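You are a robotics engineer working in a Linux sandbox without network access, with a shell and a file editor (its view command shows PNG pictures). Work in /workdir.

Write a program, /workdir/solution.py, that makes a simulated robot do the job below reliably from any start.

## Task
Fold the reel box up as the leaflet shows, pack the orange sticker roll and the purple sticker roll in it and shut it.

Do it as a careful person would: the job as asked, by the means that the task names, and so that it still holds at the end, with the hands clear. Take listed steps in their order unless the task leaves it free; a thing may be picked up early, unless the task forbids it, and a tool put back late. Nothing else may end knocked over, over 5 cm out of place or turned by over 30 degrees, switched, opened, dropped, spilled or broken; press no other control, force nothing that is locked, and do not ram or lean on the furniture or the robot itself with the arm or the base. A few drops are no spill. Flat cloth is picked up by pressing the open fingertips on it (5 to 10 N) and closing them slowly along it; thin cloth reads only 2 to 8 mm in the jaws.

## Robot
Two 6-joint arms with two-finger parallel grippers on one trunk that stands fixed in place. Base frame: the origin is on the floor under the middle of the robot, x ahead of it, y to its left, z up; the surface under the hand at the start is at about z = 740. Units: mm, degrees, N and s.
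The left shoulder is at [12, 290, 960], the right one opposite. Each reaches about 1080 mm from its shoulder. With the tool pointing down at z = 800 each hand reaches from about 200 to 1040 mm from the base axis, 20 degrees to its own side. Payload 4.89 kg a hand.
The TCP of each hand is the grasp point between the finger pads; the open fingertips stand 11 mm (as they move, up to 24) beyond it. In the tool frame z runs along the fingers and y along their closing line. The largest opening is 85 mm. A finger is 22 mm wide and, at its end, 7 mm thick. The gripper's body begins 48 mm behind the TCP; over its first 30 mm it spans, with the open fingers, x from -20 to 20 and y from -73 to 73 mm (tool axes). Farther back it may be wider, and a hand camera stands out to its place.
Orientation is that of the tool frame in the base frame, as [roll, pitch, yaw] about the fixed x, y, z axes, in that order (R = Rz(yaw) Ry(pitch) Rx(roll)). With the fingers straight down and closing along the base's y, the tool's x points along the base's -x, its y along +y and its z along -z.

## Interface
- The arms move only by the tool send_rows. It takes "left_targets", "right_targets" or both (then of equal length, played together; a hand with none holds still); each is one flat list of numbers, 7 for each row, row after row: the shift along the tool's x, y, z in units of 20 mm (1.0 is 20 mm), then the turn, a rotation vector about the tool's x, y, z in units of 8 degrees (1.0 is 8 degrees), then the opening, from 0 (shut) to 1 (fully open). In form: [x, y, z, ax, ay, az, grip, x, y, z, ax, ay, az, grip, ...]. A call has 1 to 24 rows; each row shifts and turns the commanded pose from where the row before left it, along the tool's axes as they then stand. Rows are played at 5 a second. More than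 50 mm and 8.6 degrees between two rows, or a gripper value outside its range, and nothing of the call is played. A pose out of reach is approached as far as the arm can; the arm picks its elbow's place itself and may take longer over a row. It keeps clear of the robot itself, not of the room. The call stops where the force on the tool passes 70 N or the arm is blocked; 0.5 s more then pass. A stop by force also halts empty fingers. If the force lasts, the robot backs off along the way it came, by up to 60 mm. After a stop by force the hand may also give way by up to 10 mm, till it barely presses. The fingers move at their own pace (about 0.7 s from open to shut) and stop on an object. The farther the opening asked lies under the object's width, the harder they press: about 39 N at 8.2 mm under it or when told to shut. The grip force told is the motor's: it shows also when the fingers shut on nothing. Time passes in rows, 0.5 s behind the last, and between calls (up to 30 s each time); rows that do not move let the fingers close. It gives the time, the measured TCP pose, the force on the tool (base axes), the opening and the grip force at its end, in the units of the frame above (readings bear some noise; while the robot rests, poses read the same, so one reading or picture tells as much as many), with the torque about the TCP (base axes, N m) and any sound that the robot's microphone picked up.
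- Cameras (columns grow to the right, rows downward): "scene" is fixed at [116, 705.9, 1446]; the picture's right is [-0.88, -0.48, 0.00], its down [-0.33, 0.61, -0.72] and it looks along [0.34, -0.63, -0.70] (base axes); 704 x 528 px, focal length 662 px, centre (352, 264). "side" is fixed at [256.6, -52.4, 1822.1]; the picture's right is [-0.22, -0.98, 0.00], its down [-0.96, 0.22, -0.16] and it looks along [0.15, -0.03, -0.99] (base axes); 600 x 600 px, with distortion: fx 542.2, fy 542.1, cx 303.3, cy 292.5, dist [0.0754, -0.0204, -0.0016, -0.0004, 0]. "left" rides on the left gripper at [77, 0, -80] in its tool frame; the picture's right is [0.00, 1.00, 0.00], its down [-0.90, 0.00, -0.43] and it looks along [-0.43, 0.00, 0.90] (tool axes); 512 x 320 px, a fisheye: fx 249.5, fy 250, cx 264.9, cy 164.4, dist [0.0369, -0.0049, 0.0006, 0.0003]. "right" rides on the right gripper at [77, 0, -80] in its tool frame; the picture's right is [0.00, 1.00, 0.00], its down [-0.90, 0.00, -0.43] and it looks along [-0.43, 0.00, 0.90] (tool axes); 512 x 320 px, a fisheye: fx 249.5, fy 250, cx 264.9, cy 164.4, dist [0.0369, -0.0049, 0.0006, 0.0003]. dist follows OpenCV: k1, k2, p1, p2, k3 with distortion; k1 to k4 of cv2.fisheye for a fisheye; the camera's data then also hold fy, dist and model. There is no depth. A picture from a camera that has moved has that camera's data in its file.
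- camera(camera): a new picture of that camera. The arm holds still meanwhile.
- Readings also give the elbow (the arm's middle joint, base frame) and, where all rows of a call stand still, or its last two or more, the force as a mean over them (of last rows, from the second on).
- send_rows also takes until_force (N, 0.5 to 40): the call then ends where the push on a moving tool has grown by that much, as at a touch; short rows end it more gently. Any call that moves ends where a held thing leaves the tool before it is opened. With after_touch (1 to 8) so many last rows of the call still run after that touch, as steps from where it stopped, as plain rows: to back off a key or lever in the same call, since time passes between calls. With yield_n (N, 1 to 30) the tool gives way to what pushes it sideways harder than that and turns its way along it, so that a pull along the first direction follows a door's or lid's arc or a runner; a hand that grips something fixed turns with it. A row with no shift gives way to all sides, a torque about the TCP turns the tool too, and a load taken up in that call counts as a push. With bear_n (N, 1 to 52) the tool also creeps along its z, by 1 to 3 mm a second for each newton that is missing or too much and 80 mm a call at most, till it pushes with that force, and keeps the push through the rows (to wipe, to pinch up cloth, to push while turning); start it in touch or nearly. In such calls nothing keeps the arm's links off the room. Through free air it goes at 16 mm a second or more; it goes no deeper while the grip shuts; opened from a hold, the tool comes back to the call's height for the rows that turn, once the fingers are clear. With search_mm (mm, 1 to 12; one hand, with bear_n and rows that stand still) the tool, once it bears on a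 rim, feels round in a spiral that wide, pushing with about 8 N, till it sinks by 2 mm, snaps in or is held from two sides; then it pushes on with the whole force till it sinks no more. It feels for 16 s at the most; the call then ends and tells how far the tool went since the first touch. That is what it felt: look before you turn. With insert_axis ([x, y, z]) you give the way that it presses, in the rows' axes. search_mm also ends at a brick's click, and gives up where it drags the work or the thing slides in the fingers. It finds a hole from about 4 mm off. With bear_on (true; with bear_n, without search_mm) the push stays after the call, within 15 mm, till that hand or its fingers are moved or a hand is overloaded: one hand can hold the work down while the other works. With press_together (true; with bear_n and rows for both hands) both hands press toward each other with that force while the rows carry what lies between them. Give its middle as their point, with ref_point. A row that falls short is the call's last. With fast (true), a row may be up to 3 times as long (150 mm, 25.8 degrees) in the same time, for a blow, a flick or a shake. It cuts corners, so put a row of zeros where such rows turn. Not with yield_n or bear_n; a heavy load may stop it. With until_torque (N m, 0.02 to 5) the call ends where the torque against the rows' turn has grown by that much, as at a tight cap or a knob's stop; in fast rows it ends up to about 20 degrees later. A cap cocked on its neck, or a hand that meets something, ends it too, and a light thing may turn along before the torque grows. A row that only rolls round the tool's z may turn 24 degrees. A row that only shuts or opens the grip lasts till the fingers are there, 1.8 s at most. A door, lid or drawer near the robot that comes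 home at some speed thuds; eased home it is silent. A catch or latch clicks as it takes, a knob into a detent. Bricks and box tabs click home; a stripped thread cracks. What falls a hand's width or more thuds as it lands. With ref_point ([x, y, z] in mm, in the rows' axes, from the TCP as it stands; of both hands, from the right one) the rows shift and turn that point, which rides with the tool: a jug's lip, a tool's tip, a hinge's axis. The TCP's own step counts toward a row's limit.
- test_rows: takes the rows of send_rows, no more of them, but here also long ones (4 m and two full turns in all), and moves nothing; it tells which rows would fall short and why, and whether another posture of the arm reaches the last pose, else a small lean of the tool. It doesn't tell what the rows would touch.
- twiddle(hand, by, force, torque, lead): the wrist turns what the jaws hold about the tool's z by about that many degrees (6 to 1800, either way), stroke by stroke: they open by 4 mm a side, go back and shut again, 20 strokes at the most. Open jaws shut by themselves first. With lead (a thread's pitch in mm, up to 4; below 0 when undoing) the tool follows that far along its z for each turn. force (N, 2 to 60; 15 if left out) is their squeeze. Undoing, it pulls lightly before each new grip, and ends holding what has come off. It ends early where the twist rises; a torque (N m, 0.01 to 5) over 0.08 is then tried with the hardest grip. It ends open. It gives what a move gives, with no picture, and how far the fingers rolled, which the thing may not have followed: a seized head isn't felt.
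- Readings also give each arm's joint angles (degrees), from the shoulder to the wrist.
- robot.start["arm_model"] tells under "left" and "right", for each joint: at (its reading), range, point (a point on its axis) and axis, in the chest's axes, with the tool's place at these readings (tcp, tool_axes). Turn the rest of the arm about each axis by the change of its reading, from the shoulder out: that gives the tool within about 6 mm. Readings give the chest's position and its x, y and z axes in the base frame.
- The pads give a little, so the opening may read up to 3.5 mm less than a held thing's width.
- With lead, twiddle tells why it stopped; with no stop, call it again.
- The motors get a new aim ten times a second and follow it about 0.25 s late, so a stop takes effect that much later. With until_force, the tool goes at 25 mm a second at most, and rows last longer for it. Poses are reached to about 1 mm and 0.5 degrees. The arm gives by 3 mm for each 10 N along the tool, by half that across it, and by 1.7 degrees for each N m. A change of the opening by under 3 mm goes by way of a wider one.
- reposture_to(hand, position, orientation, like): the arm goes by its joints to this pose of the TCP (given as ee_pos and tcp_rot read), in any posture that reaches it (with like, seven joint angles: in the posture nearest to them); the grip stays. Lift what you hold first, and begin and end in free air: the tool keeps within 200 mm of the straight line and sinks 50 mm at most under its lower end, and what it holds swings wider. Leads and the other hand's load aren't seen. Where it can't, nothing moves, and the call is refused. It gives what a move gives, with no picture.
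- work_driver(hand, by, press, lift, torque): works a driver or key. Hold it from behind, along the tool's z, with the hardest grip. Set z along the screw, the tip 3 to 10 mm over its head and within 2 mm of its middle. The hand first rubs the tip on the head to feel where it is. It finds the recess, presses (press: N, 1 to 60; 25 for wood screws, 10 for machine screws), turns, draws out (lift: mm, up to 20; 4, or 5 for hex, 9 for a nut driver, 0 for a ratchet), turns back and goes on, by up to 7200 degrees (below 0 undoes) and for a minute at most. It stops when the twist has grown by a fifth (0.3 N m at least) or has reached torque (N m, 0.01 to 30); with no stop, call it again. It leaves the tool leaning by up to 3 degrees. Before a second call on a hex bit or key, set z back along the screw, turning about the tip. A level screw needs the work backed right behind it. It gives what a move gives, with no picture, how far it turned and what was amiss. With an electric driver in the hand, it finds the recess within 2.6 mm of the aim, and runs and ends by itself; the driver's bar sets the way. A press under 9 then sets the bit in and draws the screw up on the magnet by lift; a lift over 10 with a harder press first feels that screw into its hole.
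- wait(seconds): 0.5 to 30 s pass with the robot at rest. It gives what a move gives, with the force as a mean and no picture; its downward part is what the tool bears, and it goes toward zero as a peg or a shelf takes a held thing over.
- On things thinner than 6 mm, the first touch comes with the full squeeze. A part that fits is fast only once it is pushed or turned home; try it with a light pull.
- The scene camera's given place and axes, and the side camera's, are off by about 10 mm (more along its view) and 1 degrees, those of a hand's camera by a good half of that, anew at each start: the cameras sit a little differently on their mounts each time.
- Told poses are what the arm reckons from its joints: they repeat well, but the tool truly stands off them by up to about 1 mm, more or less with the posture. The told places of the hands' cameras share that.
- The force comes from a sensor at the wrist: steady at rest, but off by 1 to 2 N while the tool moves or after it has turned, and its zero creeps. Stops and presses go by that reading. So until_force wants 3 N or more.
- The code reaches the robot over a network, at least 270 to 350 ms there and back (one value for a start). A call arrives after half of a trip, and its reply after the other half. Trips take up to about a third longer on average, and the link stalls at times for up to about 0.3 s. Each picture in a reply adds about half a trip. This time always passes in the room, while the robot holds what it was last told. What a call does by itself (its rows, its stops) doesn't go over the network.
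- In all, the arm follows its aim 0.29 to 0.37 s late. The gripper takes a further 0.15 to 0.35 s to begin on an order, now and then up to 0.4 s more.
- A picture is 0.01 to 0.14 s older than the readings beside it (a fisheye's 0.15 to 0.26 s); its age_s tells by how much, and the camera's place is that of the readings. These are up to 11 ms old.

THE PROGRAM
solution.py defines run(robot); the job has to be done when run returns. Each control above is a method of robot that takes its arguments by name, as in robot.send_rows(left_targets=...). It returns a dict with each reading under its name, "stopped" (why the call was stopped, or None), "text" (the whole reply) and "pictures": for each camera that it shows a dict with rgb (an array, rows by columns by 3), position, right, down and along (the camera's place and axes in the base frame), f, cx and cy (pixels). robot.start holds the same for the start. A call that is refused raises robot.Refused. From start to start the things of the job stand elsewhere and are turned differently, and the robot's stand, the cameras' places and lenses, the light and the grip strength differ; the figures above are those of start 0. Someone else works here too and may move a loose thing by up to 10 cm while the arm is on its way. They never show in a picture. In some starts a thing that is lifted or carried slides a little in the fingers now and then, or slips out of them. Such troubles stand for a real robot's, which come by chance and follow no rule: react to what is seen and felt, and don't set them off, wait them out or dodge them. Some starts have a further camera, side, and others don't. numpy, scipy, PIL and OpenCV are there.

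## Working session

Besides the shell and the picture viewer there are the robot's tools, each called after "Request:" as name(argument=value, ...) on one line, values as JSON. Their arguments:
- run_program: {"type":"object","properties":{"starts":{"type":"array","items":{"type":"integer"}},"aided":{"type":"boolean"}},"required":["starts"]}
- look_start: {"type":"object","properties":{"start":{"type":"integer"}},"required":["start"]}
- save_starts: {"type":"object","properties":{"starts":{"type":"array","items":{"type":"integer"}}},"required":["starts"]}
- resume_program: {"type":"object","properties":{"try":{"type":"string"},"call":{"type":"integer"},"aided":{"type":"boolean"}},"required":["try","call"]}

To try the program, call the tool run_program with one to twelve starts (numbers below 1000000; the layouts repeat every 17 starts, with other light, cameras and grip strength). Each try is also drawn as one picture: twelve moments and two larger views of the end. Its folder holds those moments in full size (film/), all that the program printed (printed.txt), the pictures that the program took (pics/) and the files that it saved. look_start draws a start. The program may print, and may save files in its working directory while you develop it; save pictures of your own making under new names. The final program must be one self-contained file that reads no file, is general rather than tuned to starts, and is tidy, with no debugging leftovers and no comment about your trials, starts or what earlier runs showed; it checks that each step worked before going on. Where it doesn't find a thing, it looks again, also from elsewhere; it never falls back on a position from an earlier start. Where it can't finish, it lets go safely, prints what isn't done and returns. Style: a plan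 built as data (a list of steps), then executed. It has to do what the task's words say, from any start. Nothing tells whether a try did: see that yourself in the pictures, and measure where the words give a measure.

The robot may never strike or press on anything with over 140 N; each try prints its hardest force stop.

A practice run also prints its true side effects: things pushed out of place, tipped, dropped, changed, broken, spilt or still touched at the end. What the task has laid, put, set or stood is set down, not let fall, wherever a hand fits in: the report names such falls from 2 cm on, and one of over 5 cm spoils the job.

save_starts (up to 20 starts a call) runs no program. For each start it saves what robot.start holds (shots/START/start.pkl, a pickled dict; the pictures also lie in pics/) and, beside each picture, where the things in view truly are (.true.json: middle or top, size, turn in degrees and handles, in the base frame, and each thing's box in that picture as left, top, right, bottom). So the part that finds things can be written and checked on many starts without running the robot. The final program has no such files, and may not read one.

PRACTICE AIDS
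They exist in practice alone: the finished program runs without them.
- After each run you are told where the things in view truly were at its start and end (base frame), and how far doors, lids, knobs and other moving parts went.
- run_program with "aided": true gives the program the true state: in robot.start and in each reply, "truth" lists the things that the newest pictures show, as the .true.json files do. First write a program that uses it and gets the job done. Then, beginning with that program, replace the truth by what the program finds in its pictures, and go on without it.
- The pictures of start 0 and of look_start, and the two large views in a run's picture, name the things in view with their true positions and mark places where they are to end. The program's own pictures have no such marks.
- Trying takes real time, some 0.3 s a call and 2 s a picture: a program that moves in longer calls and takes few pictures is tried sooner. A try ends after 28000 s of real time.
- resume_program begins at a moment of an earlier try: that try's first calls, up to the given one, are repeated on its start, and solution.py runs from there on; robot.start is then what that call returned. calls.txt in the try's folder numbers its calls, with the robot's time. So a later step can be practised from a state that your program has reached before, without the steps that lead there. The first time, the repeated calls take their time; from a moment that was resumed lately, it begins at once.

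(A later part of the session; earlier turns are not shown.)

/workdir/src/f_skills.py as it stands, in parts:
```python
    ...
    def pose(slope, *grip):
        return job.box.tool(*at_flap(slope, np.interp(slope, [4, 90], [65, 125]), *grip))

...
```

Request:
run_program(starts=[0,4,6,11], aided=true)

```text
start 0: the program ran to its end; ended at 443 s after 221 calls; force stops 0; side effects: none; picture: runs/040_start0/film.png
truly, at the start (base frame, mm): reel box middle [329.0, 63.0, 741.0], turned -17.0 degrees; sticker roll middle [436.0, -152.0, 750.0], turned -94.0 degrees; reel box inside top [329.0, 65.0, 743.0], turned -17.0 degrees; sticker roll middle [472.0, -287.0, 750.0], turned -150.0 degrees; leaflet middle [707.0, 197.0, 873.0], turned -108.0 degrees; reel box right back ear middle [452.0, 134.0, 741.0], turned to 0.0 degrees (shut 90.0, open 0.0); reel box right side middle [423.0, 35.0, 741.0], turned to -0.0 degrees (shut 90.0, open 0.0); reel box right lid wing middle [471.0, 234.0, 741.0], turned to 0.0 degrees (shut 90.0, open 0.0); reel box back wall middle [358.0, 162.0, 741.0], turned to -0.0 degrees (shut 90.0, open 0.0); reel box right front ear middle [393.0, -65.0, 741.0], turned to -0.0 degrees (shut 90.0, open 0.0); reel box lid middle [386.0, 256.0, 741.0], turned to 0.0 degrees (shut 90.0, open 0.0); reel box front wall middle [299.0, -36.0, 741.0], turned to -0.0 degrees (shut 90.0, open 0.0); reel box lid flap middle [413.0, 346.0, 741.0], turned to 0.0 degrees (shut 90.0, open 0.0); reel box left back ear middle [264.0, 190.0, 741.0], turned to 0.0 degrees (shut 90.0, open 0.0); reel box wall top middle [292.0, -62.0, 741.0], turned to -0.0 degrees (shut 90.0, open 0.0); reel box left lid wing middle [303.0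, 284.0, 741.0], turned to 0.0 degrees (shut 90.0, open 0.0)
truly, at the end (base frame, mm): reel box middle [382.0, 162.0, 741.0], turned -20.0 degrees; sticker roll middle [436.0, -152.0, 750.0], turned -94.0 degrees; reel box inside top [382.0, 164.0, 743.0], turned -20.0 degrees; sticker roll middle [472.0, -287.0, 750.0], turned -150.0 degrees; reel box inner wall middle [341.0, 49.0, 796.0], turned to 54.2 degrees (shut 90.0, open 0.0); reel box right back ear middle [451.0, 218.0, 765.0], turned to 90.5 degrees (shut 90.0, open 0.0); reel box left back ear middle [364.0, 249.0, 765.0], turned to 90.7 degrees (shut 90.0, open 0.0); reel box wall top middle [341.0, 48.0, 771.0], turned to 9.8 degrees (shut 90.0, open 0.0); reel box right side middle [451.0, 137.0, 766.0], turned to 91.9 degrees (shut 90.0, open 0.0); reel box left side middle [313.0, 187.0, 766.0], turned to 91.9 degrees (shut 90.0, open 0.0); reel box left front ear middle [315.0, 107.0, 765.0], turned to 91.8 degrees (shut 90.0, open 0.0); reel box right front ear middle [397.0, 76.0, 765.0], turned to 89.5 degrees (shut 90.0, open 0.0); reel box front wall middle [348.0, 69.0, 755.0], turned to 33.8 degrees (shut 90.0, open 0.0); reel box back wall middle [417.0, 259.0, 742.0], turned to 0.2 degrees (shut 90.0, open 0.0); reel box lid middle [450.0, 352.0, 742.0], turned to -0.3 degrees (shut 90.0, open 0.0); reel box right lid wing middle [534.0, 325.0, 742.0], turned to 0.2 degrees (shut 90.0, open 0.0)
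truly, parts that move: reel box right back ear turns from 90 (shut) to 0 (open) degrees: 0 at the start, -76 to 156.1 on the way, 90.5 at the end; reel box right side turns from 90 (shut) to 0 (open) degrees: -0 at the start, -0 to 160 on the way, 91.9 at the end; reel box right lid wing turns from 90 (shut) to 0 (open) degrees: 0 at the start, 0 to 0.2 on the way, 0.2 at the end; reel box back wall turns from 90 (shut) to 0 (open) degrees: -0 at the start, -0.2 to 0.3 on the way, 0.2 at the end; reel box right front ear turns from 90 (shut) to 0 (open) degrees: -0 at the start, -76 to 156.5 on the way, 89.5 at the end; reel box lid turns from 90 (shut) to 0 (open) degrees: 0 at the start, -0.3 to 0.1 on the way, -0.3 at the end; reel box front wall turns from 90 (shut) to 0 (open) degrees: -0 at the start, -0.1 to 63 on the way, 33.8 at the end; reel box lid flap turns from 90 (shut) to 0 (open) degrees: 0 at the start, 0 to 0.3 on the way, 0.3 at the end
Trouble with 'fold in the near front ear': stopped in row 3 (right hand): the held thing left the tool; the commanded pose is now the measured one
Trouble with 'fold up the front wall': the front wall stands at 27 degrees
Trouble with 'fold up the front wall': the box has moved
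Trouble with 'fold up the front wall': the box has moved
Trouble with 'fold up the front wall': the box has moved
Not done: fold up the front wall; roll the inner wall over and click its tabs in; fold up the far wing; fold up the near wing; fold up the flap; raise the back wall; pack the orange roll; pack the purple roll; shut the lid

start 4: the program ran to its end; ended at 1115 s after 527 calls; force stops 0; side effects: none; picture: runs/040_start4/film.png
truly, at the start (base frame, mm): reel box middle [730.0, 169.0, 741.0], turned -62.0 degrees; sticker roll middle [498.0, -54.0, 750.0], turned 141.0 degrees; reel box inside top [731.0, 170.0, 743.0], turned -62.0 degrees; sticker roll middle [636.0, -109.0, 750.0], turned 105.0 degrees; reel box left side middle [683.0, 256.0, 741.0], turned to -0.0 degrees (shut 90.0, open 0.0); reel box left front ear middle [591.0, 205.0, 741.0], turned to -0.0 degrees (shut 90.0, open 0.0); reel box left back ear middle [773.0, 304.0, 741.0], turned to 0.0 degrees (shut 90.0, open 0.0); reel box front wall middle [639.0, 120.0, 741.0], turned to -0.0 degrees (shut 90.0, open 0.0); reel box wall top middle [615.0, 107.0, 741.0], turned to -0.0 degrees (shut 90.0, open 0.0); reel box inner wall middle [591.0, 94.0, 741.0], turned to 0.0 degrees (shut 90.0, open 0.0); reel box back wall middle [821.0, 218.0, 741.0], turned to -0.0 degrees (shut 90.0, open 0.0); reel box left lid wing middle [868.0, 344.0, 741.0], turned to 0.0 degrees (shut 90.0, open 0.0); reel box right side middle [777.0, 83.0, 741.0], turned to -0.0 degrees (shut 90.0, open 0.0); reel box right front ear middle [684.0, 33.0, 741.0], turned to -0.0 degrees (shut 90.0, open 0.0); reel box lid middle [907.0, 265.0, 741.0], turned to 0.0 degrees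 (shut 90.0, open 0.0); reel box right back ear middle [867.0, 132.0, 741.0], turned to 0.0 degrees (shut 90.0, open 0.0)
truly, at the end (base frame, mm): reel box middle [661.0, 113.0, 741.0], turned -42.0 degrees; sticker roll middle [683.0, 93.0, 753.0], turned 100.0 degrees; reel box inside top [662.0, 114.0, 743.0], turned -42.0 degrees; sticker roll middle [634.0, 138.0, 753.0], turned 64.0 degrees; reel box lid flap middle [819.0, 288.0, 881.0], turned to 48.4 degrees (shut 90.0, open 0.0); reel box wall top middle [610.0, 57.0, 790.0], turned to 84.9 degrees (shut 90.0, open 0.0); reel box lid middle [779.0, 243.0, 816.0], turned to -0.0 degrees (shut 90.0, open 0.0); reel box left lid wing middle [722.0, 283.0, 832.0], turned to 93.3 degrees (shut 90.0, open 0.0); reel box right lid wing middle [824.0, 191.0, 832.0], turned to 94.3 degrees (shut 90.0, open 0.0); reel box inner wall middle [612.0, 60.0, 766.0], turned to 94.2 degrees (shut 90.0, open 0.0); reel box front wall middle [608.0, 54.0, 766.0], turned to 89.4 degrees (shut 90.0, open 0.0); reel box left front ear middle [577.0, 87.0, 765.0], turned to 89.6 degrees (shut 90.0, open 0.0); reel box right front ear middle [643.0, 27.0, 765.0], turned to 89.6 degrees (shut 90.0, open 0.0); reel box left side middle [606.0, 163.0, 766.0], turned to 91.4 degrees (shut 90.0, open 0.0); reel box right side middle [715.0, 64.0, 766.0], turned to 91.4 degrees (shut 90.0, open 0.0); reel box left back ear middle [678.0, 201.0, 765.0], turned to 89.3 degrees (shut 90.0, open 0.0)
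truly, parts that move: reel box left side turns from 90 (shut) to 0 (open) degrees: -0 at the start, -0 to 158.9 on the way, 91.4 at the end; reel box left front ear turns from 90 (shut) to 0 (open) degrees: -0 at the start, -72.4 to 158.5 on the way, 89.6 at the end; reel box left back ear turns from 90 (shut) to 0 (open) degrees: 0 at the start, -72.4 to 156.8 on the way, 89.3 at the end; reel box front wall turns from 90 (shut) to 0 (open) degrees: -0 at the start, -0.1 to 90.5 on the way, 89.4 at the end; reel box wall top turns from 90 (shut) to 0 (open) degrees: -0 at the start, -0.3 to 98.6 on the way, 84.9 at the end; reel box inner wall turns from 90 (shut) to 0 (open) degrees: 0 at the start, -1.5 to 109.9 on the way, 94.2 at the end; reel box back wall turns from 90 (shut) to 0 (open) degrees: -0 at the start, -0.2 to 83.9 on the way, 37.6 at the end; reel box left lid wing turns from 90 (shut) to 0 (open) degrees: 0 at the start, 0 to 157 on the way, 93.3 at the end
Trouble with 'fold up the front wall': the front wall stands at -0 degrees
Trouble with 'fold up the far wing': stopped in row 3 (right hand): the held thing left the tool; the commanded pose is now the measured one
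Trouble with 'fold up the far wing': the far wing stands at 3 degrees
Trouble with 'fold up the far wing': the far wing stands at 16 degrees
Trouble with 'fold up the near wing': the near wing stands at 1 degrees
Trouble with 'pack the orange roll': the orange roll has moved
Trouble with 'pack the orange roll': the orange roll has moved
Trouble with 'pack the orange roll': the orange roll has moved
Trouble with 'shut the lid': a hand cannot reach its place
Trouble with 'shut the lid': a hand cannot reach its place
Trouble with 'shut the lid': a hand cannot reach its place
Trouble with 'shut the lid': a hand cannot reach its place
Not done: shut the lid

start 6: the program ran to its end; ended at 802 s after 369 calls; force stops 0; side effects: none; picture: runs/040_start6/film.png
truly, at the start (base frame, mm): reel box middle [727.0, 91.0, 741.0], turned -169.0 degrees; sticker roll middle [533.0, 25.0, 750.0], turned 76.0 degrees; reel box inside top [727.0, 90.0, 743.0], turned -169.0 degrees; sticker roll middle [595.0, -106.0, 750.0], turned 57.0 degrees; reel box inner wall middle [698.0, 246.0, 741.0], turned to 0.0 degrees (shut 90.0, open 0.0); reel box wall top middle [703.0, 220.0, 741.0], turned to -0.0 degrees (shut 90.0, open 0.0); reel box lid flap middle [781.0, -198.0, 741.0], turned to 0.0 degrees (shut 90.0, open 0.0); reel box front wall middle [708.0, 193.0, 741.0], turned to -0.0 degrees (shut 90.0, open 0.0); reel box right lid wing middle [678.0, -126.0, 741.0], turned to 0.0 degrees (shut 90.0, open 0.0); reel box right front ear middle [611.0, 177.0, 741.0], turned to -0.0 degrees (shut 90.0, open 0.0); reel box left front ear middle [804.0, 213.0, 741.0], turned to -0.0 degrees (shut 90.0, open 0.0); reel box lid middle [764.0, -106.0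, 741.0], turned to 0.0 degrees (shut 90.0, open 0.0); reel box right back ear middle [650.0, -28.0, 741.0], turned to 0.0 degrees (shut 90.0, open 0.0); reel box left lid wing middle [851.0, -93.0, 741.0], turned to 0.0 degrees (shut 90.0, open 0.0); reel box right side middle [630.0, 73.0, 741.0], turned to -0.0 degrees (shut 90.0, open 0.0); reel box left side middle [823.0, 110.0, 741.0], turned to -0.0 degrees (shut 90.0, open 0.0)
truly, at the end (base frame, mm): reel box middle [718.0, 97.0, 742.0], turned -163.0 degrees; sticker roll middle [533.0, 25.0, 750.0], turned 76.0 degrees; reel box inside top [718.0, 95.0, 743.0], turned -163.0 degrees; sticker roll middle [595.0, -106.0, 750.0], turned 57.0 degrees; reel box wall top middle [696.0, 169.0, 790.0], turned to 86.6 degrees (shut 90.0, open 0.0); reel box front wall middle [695.0, 173.0, 766.0], turned to 89.4 degrees (shut 90.0, open 0.0); reel box inner wall middle [697.0, 166.0, 766.0], turned to 92.6 degrees (shut 90.0, open 0.0); reel box left front ear middle [738.0, 182.0, 765.0], turned to 89.6 degrees (shut 90.0, open 0.0); reel box right front ear middle [654.0, 157.0, 765.0], turned to 89.6 degrees (shut 90.0, open 0.0); reel box left lid wing middle [841.0, -80.0, 760.0], turned to 96.0 degrees (shut 90.0, open 0.0); reel box lid middle [775.0, -96.0, 741.0], turned to 0.0 degrees (shut 90.0, open 0.0); reel box left side middle [788.0, 118.0, 766.0], turned to 91.5 degrees (shut 90.0, open 0.0); reel box right side middle [647.0, 76.0, 766.0], turned to 91.5 degrees (shut 90.0, open 0.0); reel box right back ear middle [695.0, 11.0, 765.0], turned to 90.3 degrees (shut 90.0, open 0.0); reel box left back ear middle [784.0, 37.0, 765.0], turned to 89.8 degrees (shut 90.0, open 0.0); reel box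 right lid wing middle [692.0, -124.0, 742.0], turned to 2.0 degrees (shut 90.0, open 0.0)
truly, parts that move: reel box inner wall turns from 90 (shut) to 0 (open) degrees: 0 at the start, -1.6 to 109.3 on the way, 92.6 at the end; reel box wall top turns from 90 (shut) to 0 (open) degrees: -0 at the start, -0.2 to 97.9 on the way, 86.6 at the end; reel box lid flap turns from 90 (shut) to 0 (open) degrees: 0 at the start, 0 to 0.2 on the way, 0.1 at the end; reel box front wall turns from 90 (shut) to 0 (open) degrees: -0 at the start, -0.3 to 90.6 on the way, 89.4 at the end; reel box right lid wing turns from 90 (shut) to 0 (open) degrees: 0 at the start, 0 to 2.5 on the way, 2 at the end; reel box right front ear turns from 90 (shut) to 0 (open) degrees: -0 at the start, -71.3 to 157.2 on the way, 89.6 at the end; reel box left front ear turns from 90 (shut) to 0 (open) degrees: -0 at the start, -72.7 to 158.9 on the way, 89.6 at the end; reel box lid turns from 90 (shut) to 0 (open) degrees: 0 at the start, -0.3 to 0.2 on the way, 0 at the end
Trouble with 'fold up the near side': the near side stands at 5 degrees
Trouble with 'fold up the front wall': the front wall stands at 0 degrees
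Trouble with 'fold up the near wing': the near wing stands at 0 degrees
Trouble with 'fold up the near wing': the near wing stands at 1 degrees
Trouble with 'fold up the near wing': the near wing stands at 3 degrees
Trouble with 'fold up the near wing': the near wing stands at 2 degrees
Not done: fold up the near wing; fold up the flap; raise the back wall; pack the orange roll; pack the purple roll; shut the lid

start 11: the program ran to its end; ended at 469 s after 237 calls; force stops 0; side effects: none; picture: runs/040_start11/film.png
truly, at the start (base frame, mm): reel box middle [397.0, 118.0, 741.0], turned -9.0 degrees; sticker roll middle [419.0, -134.0, 750.0], turned 21.0 degrees; reel box inside top [397.0, 119.0, 743.0], turned -9.0 degrees; sticker roll middle [613.0, -18.0, 750.0], turned 22.0 degrees; leaflet middle [705.0, 260.0, 873.0], turned -100.0 degrees; reel box right lid wing middle [517.0, 305.0, 741.0], turned to 0.0 degrees (shut 90.0, open 0.0); reel box lid flap middle [445.0, 408.0, 741.0], turned to 0.0 degrees (shut 90.0, open 0.0); reel box right back ear middle [510.0, 203.0, 741.0], turned to 0.0 degrees (shut 90.0, open 0.0); reel box lid middle [430.0, 316.0, 741.0], turned to 0.0 degrees (shut 90.0, open 0.0); reel box back wall middle [414.0, 219.0, 741.0], turned to -0.0 degrees (shut 90.0, open 0.0); reel box right front ear middle [476.0, -2.0, 741.0], turned to -0.0 degrees (shut 90.0, open 0.0); reel box right side middle [494.0, 101.0, 741.0], turned to -0.0 degrees (shut 90.0, open 0.0); reel box left lid wing middle [344.0, 334.0, 741.0], turned to 0.0 degrees (shut 90.0, open 0.0); reel box inner wall middle [371.0, -38.0, 741.0], turned to 0.0 degrees (shut 90.0, open 0.0); reel box wall top middle [375.0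, -11.0, 741.0], turned to -0.0 degrees (shut 90.0, open 0.0)
truly, at the end (base frame, mm): reel box middle [398.0, 154.0, 741.0], turned -12.0 degrees; sticker roll middle [419.0, -134.0, 750.0], turned 21.0 degrees; reel box inside top [399.0, 156.0, 743.0], turned -12.0 degrees; sticker roll middle [613.0, -18.0, 750.0], turned 22.0 degrees; reel box inner wall middle [373.0, 36.0, 797.0], turned to 53.7 degrees (shut 90.0, open 0.0); reel box right back ear middle [459.0, 218.0, 765.0], turned to 91.2 degrees (shut 90.0, open 0.0); reel box left back ear middle [369.0, 237.0, 765.0], turned to 90.5 degrees (shut 90.0, open 0.0); reel box wall top middle [373.0, 35.0, 771.0], turned to 9.9 degrees (shut 90.0, open 0.0); reel box right side middle [470.0, 139.0, 766.0], turned to 91.9 degrees (shut 90.0, open 0.0); reel box left side middle [327.0, 169.0, 766.0], turned to 91.9 degrees (shut 90.0, open 0.0); reel box right front ear middle [426.0, 71.0, 765.0], turned to 91.4 degrees (shut 90.0, open 0.0); reel box left front ear middle [340.0, 89.0, 765.0], turned to 90.7 degrees (shut 90.0, open 0.0); reel box front wall middle [378.0, 57.0, 755.0], turned to 33.9 degrees (shut 90.0, open 0.0); reel box back wall middle [420.0, 255.0, 742.0], turned to 0.1 degrees (shut 90.0, open 0.0); reel box lid middle [441.0, 351.0, 742.0], turned to -0.2 degrees (shut 90.0, open 0.0); reel box right lid wing middle [527.0, 335.0, 742.0], turned to 0.2 degrees (shut 90.0, open 0.0)
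truly, parts that move: reel box right lid wing turns from 90 (shut) to 0 (open) degrees: 0 at the start, 0 to 0.2 on the way, 0.2 at the end; reel box lid flap turns from 90 (shut) to 0 (open) degrees: 0 at the start, 0 to 0.3 on the way, 0.3 at the end; reel box right back ear turns from 90 (shut) to 0 (open) degrees: 0 at the start, -74.3 to 158.8 on the way, 91.2 at the end; reel box lid turns from 90 (shut) to 0 (open) degrees: 0 at the start, -0.3 to 0.1 on the way, -0.2 at the end; reel box back wall turns from 90 (shut) to 0 (open) degrees: -0 at the start, -0.2 to 0.3 on the way, 0.1 at the end; reel box right front ear turns from 90 (shut) to 0 (open) degrees: -0 at the start, -74.4 to 158.7 on the way, 91.4 at the end; reel box right side turns from 90 (shut) to 0 (open) degrees: -0 at the start, -0 to 159.5 on the way, 91.9 at the end; reel box left lid wing turns from 90 (shut) to 0 (open) degrees: 0 at the start, 0 to 0.2 on the way, 0.2 at the end
Trouble with 'fold up the front wall': the front wall stands at 26 degrees
Trouble with 'fold up the front wall': the box has moved
Trouble with 'fold up the front wall': the box has moved
Trouble with 'fold up the front wall': the box has moved
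Not done: fold up the front wall; roll the inner wall over and click its tabs in; fold up the far wing; fold up the near wing; fold up the flap; raise the back wall; pack the orange roll; pack the purple roll; shut the lid
```

```bash
cd /workdir; cat > lg.sh <<'E'
#!/bin/bash
d=$(ls -d runs/* | tail -1); [ -n "$1" ] && d=$(ls -d runs/$1* | tail -1); echo $d
grep -v "^Done" $d/log.txt | sed 's/ e\[[^]]*\]//g; s/  */ /g; s/; the commanded pose.*//' | cut -c1-${W:-150}
E
./lg.sh 040_start0 | grep -v "glance q0.9" | tail -32; ./lg.sh 040_start4 | grep -v "glance q0.9" | sed -n '/# 9/,$p' | grep -v "^Trouble with 'shut\|^ look q0.9.*\]$" | cut -c1-170 | head -50
```

```text
# 4 fold in the near front ear call 95 t 198 [-14.]
 slide [353.1 103.3 -17.4] -> [393.1 193.3 -22.4]
 TEXT 104 219.5 ['stopped in row 3 (right hand): the held thing left the tool
Trouble with 'fold in the near front ear': stopped in row 3 (right hand): the held thing left the tool
 low agreement 0.35 [370. 136.9 -20. ] {'near front ear': 5, 'near side': 136}
 look q0.99 [378.8 160. -19.9] [-0.2 0. 0.1] nfe=-40/-39 ns=94/94
# 4 fold in the near front ear call 113 t 232 [9.]
 look q0.99 [379.9 160.1 -19.7] [-0.1 0.1 0.3] nfe=89/92 ns=85/85
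# 5 fold in the far back ear call 126 t 262 [27.]
 look q0.99 [380. 160. -19.7] [0. 0. 0.3] fbe=87/91 fs=87/86
# 6 fold in the near back ear call 139 t 292 [89.]
 look q0.99 [380. 160.5 -19.7] [-0. 0.5 0.3] nbe=86/91 ns=85/85
# 7 set the far side upright call 152 t 320 [45.]
 look q0.99 [380.1 160.8 -19.7] [ 0.1 -0.2 0.3] fs=93/92
# 8 set the near side upright call 163 t 342 [63.]
 look q0.99 [380.2 161. -19.7] [ 0.2 -0. 0.3] ns=92/92
# 9 fold up the front wall call 174 t 364 [101.]
 look q0.98 [381.7 162.4 -20. ] [-0.3 0.4 -0. ] fw=27/34 wt=58/10 iw=7/54
Trouble with 'fold up the front wall': the front wall stands at 27 degrees
 look q0.98 [381.7 162.2 -20. ] [-0.3 0.2 0. ] fw=28/34 wt=56/10 iw=9/54
# 9 fold up the front wall call 201 t 414 [102.]
 glance q0.39 [-0.1 0.1 -0. ]
Trouble with 'fold up the front wall': the box has moved
 look q0.98 [381.7 162. -20. ] [-0.3 0. -0. ] fw=29/34 wt=53/10 iw=11/54
# 9 fold up the front wall call 209 t 424 [102.]
 glance q0.27 [-0.2 -0.8 -0. ]
Trouble with 'fold up the front wall': the box has moved
 look q0.98 [381.9 162. -20. ] [-0.1 0. 0. ] fw=29/34 wt=52/10 iw=12/54
# 9 fold up the front wall call 217 t 435 [102.]
 glance q0.23 [-0.4 0.2 -0.2]
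Trouble with 'fold up the front wall': the box has moved
Not done: fold up the front wall; roll the inner wall over and click its tabs in; fold up the far wing; fold up the near wing; fold up the flap; raise
# 9 fold up the front wall call 151 t 334 [45.]
 look q0.99 [701.1 136.9 -53. ] [ 0.1 -0.1 -0. ] fw=-0/0 wt=21/7 iw=-8/5
Trouble with 'fold up the front wall': the front wall stands at -0 degrees
 look q0.99 [701.3 137. -53. ] [ 0.3 0. -0. ] fw=2/0 wt=20/7 iw=-13/5
# 9 fold up the front wall call 178 t 384 [49.]
 look q0.99 [702.6 137.1 -53.2] [ 0.6 0.1 -0.2] fw=52/51 wt=28/37 iw=17/8
# 10 roll the inner wall over and click its tabs in call 201 t 431 [136.]
 TEXT 213 469.2 ['heard: click, click']
 look q0.99 [704.7 137.2 -53.4] [ 0.7 0.2 -0.4] fw=89/89 wt=90/85 iw=90/94
# 11 fold up the far wing call 219 t 480 [-15.]
 slide [704.7 137.2 -53.4] -> [674.7 97.2 -33.4]
 TEXT 228 503.6 ['stopped in row 3 (right hand): the held thing left the tool
Trouble with 'fold up the far wing': stopped in row 3 (right hand): the held thing left the tool
 TEXT 229 506.0 ["stopped in row 7 (right hand): the force on the tool changed by as much as was asked
 look q0.99 [678.6 106.8 -45.2] [ 0.6 -0.2 -0.2] fw=1/0 l=0/0
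# 11 fold up the far wing call 235 t 516 [17.]
 look q0.99 [680.4 107. -44.4] [ 0.4 -0. -0.4] fw=3/2 l=0/0
Trouble with 'fold up the far wing': the far wing stands at 3 degrees
 look q0.99 [680.4 106.9 -44.4] [ 0.4 -0.1 -0.4] fw=4/2 l=0/0
# 11 fold up the far wing call 261 t 572 [17.]
 look q0.99 [681.4 107.1 -43.6] [ 0.4 0.1 -0.6] fw=16/15 l=0/0
Trouble with 'fold up the far wing': the far wing stands at 16 degrees
 look q0.99 [681.5 107. -43.6] [ 0.5 0. -0.6] fw=18/15 l=0/0
# 11 fold up the far wing call 289 t 633 [18.]
 look q0.97 [682.3 107.1 -43.5] [ 0.3 0.1 -0.5] fw=94/94 l=0/0
# 12 fold up the near wing call 307 t 676 [46.]
 look q0.97 [683.2 107.5 -44.2] [ 0.2 -0.5 -0.2] nw=1/0 l=0/0
Trouble with 'fold up the near wing': the near wing stands at 1 degrees
 look q0.97 [683.3 107.6 -44.2] [ 0.3 -0.4 -0.2] nw=1/0 l=0/0
# 12 fold up the near wing call 334 t 734 [46.]
 look q0.95 [682.9 109.3 -45.5] [ 0.9 -0.7 -0.5] nw=93/93 l=0/0
# 13 fold up the flap call 357 t 787 [28.]
 glance q0.89 [-0.9 -0.4 0.1]
 look q0.97 [683.3 109.8 -45.4] [ 0.3 -0.2 -0.4] f=59/58 l=0/0
# 14 raise the back wall call 379 t 832 [-30.]
 slide [683.3 109.8 -45.4] -> [653.3 109.8 -35.4]
 look q0.99 [661.2 113.2 -42.3] [ 0.2 0.2 -0.3] bw=36/38 l=3/-0 f=42/48
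# 15 pack the orange roll call 409 t 907 
Trouble with 'pack the orange roll': the orange roll has moved
# 15 pack the orange roll call 419 t 926 
Trouble with 'pack the orange roll': the orange roll has moved
# 15 pack the orange roll call 432 t 949 
Trouble with 'pack the orange roll': the orange roll has moved
# 15 pack the orange roll call 445 t 972 
 glance q0.85 [ 0.5 1.3 -0.3]
 TEXT 460 1004.3 ["stopped in row 7 (right hand): the force on the tool changed by as much as was asked
# 16 pack the purple roll call 466 t 1014 
 TEXT 481 1046.0 ["stopped in row 7 (right hand): the force on the tool changed by as much as was asked
# 17 shut the lid call 487 t 1056 [-28.]
 TEXT 488 1059.4 ['left hand out of reach, approached as far as the arm can: row 4 (row 4: joint 3 at its end (1 is at the shoulder); short by 14.0 mm
```

```bash
cd /workdir && ls && wc -l src/* && cat src/a_core.py src/b_box.py
```

```text
__pycache__
build.py
cams.py
dev
geo.py
lg.sh
mk.sh
mont.py
pics
rect.py
runs
shots
solution.py
src
start0
  168 src/a_core.py
  100 src/b_box.py
  155 src/c_see.py
   97 src/d_room.py
  220 src/e_job.py
  234 src/f_skills.py
  105 src/g_pack.py
   99 src/h_plan.py
 1178 total
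"""Fold the reel box from its flat blank, pack two sticker rolls in it and shut it.

Lengths are in mm, angles in degrees, forces in N.  The box frame has its origin on
the table under the middle of the base panel: x points to the side away from the
robot, y toward the lid and z up.  The lid hand is the one on the lid's side, the
front hand the other.
"""
from collections import namedtuple
from contextlib import suppress

import cv2
import numpy as np
from scipy.optimize import least_squares
from scipy.spatial.transform import Rotation

TABLE = 740.0
HANDS = ("left", "right")
SHOULDER = {"left": np.array([60.0, 420.0]), "right": np.array([60.0, -420.0])}
SHOULDER_Z, WRIST, NEAREST, FARTHEST = 927.0, 266.0, 275.0, 929.0
DOWN, TO_ROBOT, TO_LID, TO_FRONT = (0, 0, -1), (-1, 0, 0), (0, 1, 0), (0, -1, 0)
FULL = 85.0
Pose = namedtuple("Pose", "place axes opening")


class Trouble(Exception):
    """A step has not gone as planned."""


def cs(angle):
    return np.cos(np.radians(angle)), np.sin(np.radians(angle))


def unit(vector):
    return np.asarray(vector, float) / np.linalg.norm(vector)


def turn(axis, angle):
    return Rotation.from_rotvec(unit(axis) * np.radians(angle)).as_matrix()


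def tip_reach(opening):
    """How far the fingertips stand beyond the TCP at this opening."""
    return np.sqrt(57.5 ** 2 - (opening / 2 - 5.7) ** 2) - 33


def tool_pose(tip, along=DOWN, camera_side=TO_ROBOT, opening=0.0):
    """The pose that puts the middle between the fingertips at tip (base frame)."""
    z = unit(along)
    x = unit(camera_side - z * np.dot(camera_side, z))
    return Pose(np.asarray(tip, float) - z * tip_reach(opening),
                np.column_stack([x, np.cross(z, x), z]), opening)


def tip_of(pose):
    return pose.place + pose.axes[:, 2] * tip_reach(pose.opening)


def reach_margin(hand, tips, along=DOWN):
    """How far inside the arm's reach these fingertip places lie, for a tool along that way."""
    wrist = tips - WRIST * np.asarray(along)
    radius = np.linalg.norm(wrist[..., :2] - SHOULDER[hand], axis=-1)
    rise = wrist[..., 2] - SHOULDER_Z
    return np.minimum.reduce([radius - NEAREST, FARTHEST - np.hypot(radius, rise), wrist[..., 0] - 200])


def within_reach(hand, tip):
    """The place nearest to tip, at its height, that the hand reaches with ease."""
    out = tip[:2] - SHOULDER[hand]
    farthest = np.sqrt((FARTHEST - 25) ** 2 - (tip[2] + WRIST - SHOULDER_Z) ** 2)
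    x, y = SHOULDER[hand] + unit(out) * np.clip(np.linalg.norm(out), NEAREST + 25, farthest)
    return np.array([max(x, 260), y, tip[2]])


# ------------------------------------------------------------------------- arms

class Arms:
    """Plays absolute poses as the robot's relative rows and keeps its readings."""

    def __init__(self, robot):
        self.robot = robot
        self.reading = robot.start
        self.clicks = 0
        self.aim = {hand: self.measured(hand, min(self.width(hand), FULL)) for hand in HANDS}

    def measured(self, hand, opening):
        axes = Rotation.from_euler("xyz", self.reading[hand + "_tcp_rot"], degrees=True)
        return Pose(np.array(self.reading[hand + "_ee_pos"], float), axes.as_matrix(), opening)

    def width(self, hand):
        return self.reading[hand + "_grip_width"]

    def force(self, hand):
        return np.array(self.reading[hand + "_force"], float)

    def tip(self, hand):
        return tip_of(self.measured(hand, self.width(hand)))

    def adopt(self, hand, share=1.0):
        """Count further rows from where the hand is measured to be, wholly or in part."""
        aim, now = self.aim[hand], self.measured(hand, 0)
        spin = Rotation.from_matrix(aim.axes.T @ now.axes).as_rotvec()
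        self.aim[hand] = Pose(aim.place + share * (now.place - aim.place),
                              aim.axes @ Rotation.from_rotvec(share * spin).as_matrix(), aim.opening)

    def shifted(self, hand, shift=(0, 0, 0), opening=None):
        aim = self.aim[hand]
        return Pose(aim.place + shift, aim.axes, aim.opening if opening is None else opening)

    def wait(self, seconds):
        self.reading = self.robot.wait(seconds=seconds)

    def picture(self, camera):
        return self.robot.camera(camera=camera)["pictures"][camera]

    def rows(self, paths, step, swing):
        """The rows that take the hands through their poses in time with each other."""
        rows, last = {hand: [] for hand in paths}, dict(self.aim)
        for i in range(max(map(len, paths.values()))):
            goal = {hand: path[min(i, len(path) - 1)] for hand, path in paths.items()}
            shift = {hand: goal[hand].place - last[hand].place for hand in paths}
            spin = {hand: Rotation.from_matrix(last[hand].axes.T @ goal[hand].axes).as_rotvec()
                    for hand in paths}
            count = int(np.ceil(max(max(np.linalg.norm(shift[hand]) / step,
                                        np.degrees(np.linalg.norm(spin[hand])) / swing, 1)
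                                    for hand in paths) - 1e-6))
            for hand in paths:
                for k in range(count):
                    axes = last[hand].axes @ Rotation.from_rotvec(spin[hand] * k / count).as_matrix()
                    rows[hand].append([*(axes.T @ shift[hand] / count / 20),
                                       *(np.degrees(spin[hand]) / count / 8),
                                       goal[hand].opening / FULL])
            last = goal
        return rows, last

    def move(self, paths, step=40, swing=8, **options):
        """Play the paths; tell whether a touch that was asked for has ended them."""
        rows, last = self.rows(paths, step, swing)
        for i in range(0, len(rows[next(iter(rows))]), 24):
            targets = {hand + "_targets": np.ravel(rows[hand][i:i + 24]).tolist() for hand in rows}
            self.reading = self.robot.send_rows(**targets, **options)
            self.clicks += self.reading["text"].count("click")
            why = self.reading["stopped"]
            if why:
                for hand in HANDS:
                    self.aim[hand] = self.measured(hand, last.get(hand, self.aim[hand]).opening)
                if "until_force" in options and "limit" not in why:
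                    return True
                raise Trouble(why)
        self.aim.update({hand: last[hand] for hand in paths})
        return False

    def travel(self, paths):
        """Move through free air and come to rest; tell whether the hands have arrived."""
        for _ in range(3):
            self.move(paths)
            self.wait(0.5)
            astray = {hand: path[-1:] for hand, path in paths.items() if self.astray(hand)}
            for hand in paths:
                self.adopt(hand, 1.0 if hand in astray else 0.5)
            if not astray:
                return True
            paths = astray
        return False

    def astray(self, hand):
        now, aim = self.measured(hand, 0), self.aim[hand]
        return (np.linalg.norm(now.place - aim.place) > 3
                or Rotation.from_matrix(now.axes.T @ aim.axes).magnitude() > 0.03)


# -------------------------------------------------------------------------- box

Panel = namedtuple("Panel", "parent crease out outline")
HALF_CARD = 1.5
SIDE_X, EAR_Y, WING_X = 74.1, 75.7, 69.5
FRONT_Y, BACK_Y, LID_Y, FLAP_Y = -79.2, 79.0, 127.0, 275.0
WALL, LID, WING, FLAP = 48.0, FLAP_Y - LID_Y, 39.9, 39.7
WALL_TOP_Y = -75.7


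def blank_panels():
    """The flat blank: each panel's parent, a point of its crease, its way out and its outline."""
    def whole(*half):
        return [*half, *((-x, y) for x, y in reversed(half))]

    panels = {
        "base": Panel(None, (0, 0), (0, 1), whole((SIDE_X, FRONT_Y), (SIDE_X, BACK_Y))),
        "front wall": Panel("base", (0, FRONT_Y), (0, -1), whole((74, FRONT_Y), (74, -127.2))),
        "wall top": Panel("front wall", (0, -127.2), (0, -1), whole((71, -127.2), (71, -134.1))),
        "inner wall": Panel("wall top", (0, -134.1), (0, -1), whole(
            (71, -134.1), (68.5, -180), (56, -180), (55, -182.9), (25, -182.9), (24, -180))),
        "back wall": Panel("base", (0, BACK_Y), (0, 1), whole((74, BACK_Y), (74, LID_Y))),
        "lid": Panel("back wall", (0, LID_Y), (0, 1), whole((70.9, LID_Y), (70.9, FLAP_Y))),
        "flap": Panel("lid", (0, FLAP_Y), (0, 1), whole((65, FLAP_Y), (53, FLAP_Y + FLAP))),
    }
    halves = {
        "side": ("base", (SIDE_X, 0), (1, 0),
                 [(SIDE_X, -EAR_Y), (122, -EAR_Y), (122, EAR_Y), (SIDE_X, EAR_Y)]),
        "front ear": ("{} side", (98, -EAR_Y), (0, -1),
                      [(75.7, -EAR_Y), (120.1, -EAR_Y), (120.1, -118), (109.2, -135.7), (75.7, -135.7)]),
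        "back ear": ("{} side", (98, EAR_Y), (0, 1),
                     [(75.7, EAR_Y), (120.1, EAR_Y), (120.1, 113), (109.2, 130.9), (75.7, 130.9)]),
        "wing": ("lid", (WING_X, 215), (1, 0),
                 [(WING_X, 132), (92, 144.5), (109.4, 177), (109.4, 253.5), (WING_X, 268)]),
    }
    for side, sign in (("far", 1), ("near", -1)):
        for name, (parent, *points, outline) in halves.items():
            crease, out, *outline = [(sign * x, y) for x, y in points + outline]
            panels[f"{side} {name}"] = Panel(parent.format(side), crease, out, outline)
    return panels


def rim_samples(outline, spacing=6):
    """Points along an outline in the card's middle plane, and the way it runs at each."""
    corners = np.column_stack([outline, np.full(len(outline), HALF_CARD)])
    points, ways = [], []
    for start, end in zip(corners, np.roll(corners, -1, axis=0)):
        count = int(np.ceil(np.linalg.norm(end - start) / spacing))
        points += [start + (end - start) * k / count for k in range(count)]
        ways += [np.zeros(3)] + [unit(end - start)] * (count - 1)
    return np.array(points), np.array(ways)


PANELS = blank_panels()
RIMS = {name: rim_samples(panel.outline) for name, panel in PANELS.items()}
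RIM_ENDS = np.cumsum([len(points) for points, _ in RIMS.values()])[:-1]


class Box:
    """Where the box lies (x, y, yaw) and how far each of its creases is folded."""

    def __init__(self, place, folds=None):
        self.place = np.array(place, float)
        self.folds = {**dict.fromkeys(PANELS, 0.0), **(folds or {})}
        self.mirror = 1 if cs(self.place[2])[0] >= 0 else -1
        self.origin = np.array([*self.place[:2], TABLE])
        self.axes = turn((0, 0, 1), self.place[2]) * (self.mirror, 1, 1)
        self.hands = dict(zip(("lid", "front"), HANDS[::self.mirror]))

    def at(self, place):
        return Box(place, self.folds)

    def folded(self, folds):
        return Box(self.place, {**self.folds, **folds})

    def point(self, local):
        return self.origin + np.asarray(local, float) @ self.axes.T

    def local(self, point):
        return (point - self.origin) @ self.axes

    def tool(self, tip, along=DOWN, camera_side=TO_ROBOT, opening=0.0):
        return tool_pose(self.point(tip), self.axes @ along, self.axes @ camera_side, opening)

    def rim(self):
        """The edge samples of all panels, their directions and their panels' normals."""
        frames, points, ways, normals = {None: (self.axes, self.origin)}, [], [], []
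        for name, panel in PANELS.items():
            axes, origin = frames[panel.parent]
            if self.folds[name]:
                fold = turn((panel.out[1], -panel.out[0], 0), self.folds[name])
                crease = np.array([*panel.crease, HALF_CARD])
                axes, origin = axes @ fold, origin + axes @ (crease - fold @ crease)
            frames[name] = axes, origin
            points.append(origin + RIMS[name][0] @ axes.T)
            ways.append(RIMS[name][1] @ axes.T)
            normals.append(np.broadcast_to(axes[:, 2], ways[-1].shape))
        return np.vstack(points), np.vstack(ways), np.vstack(normals)
```

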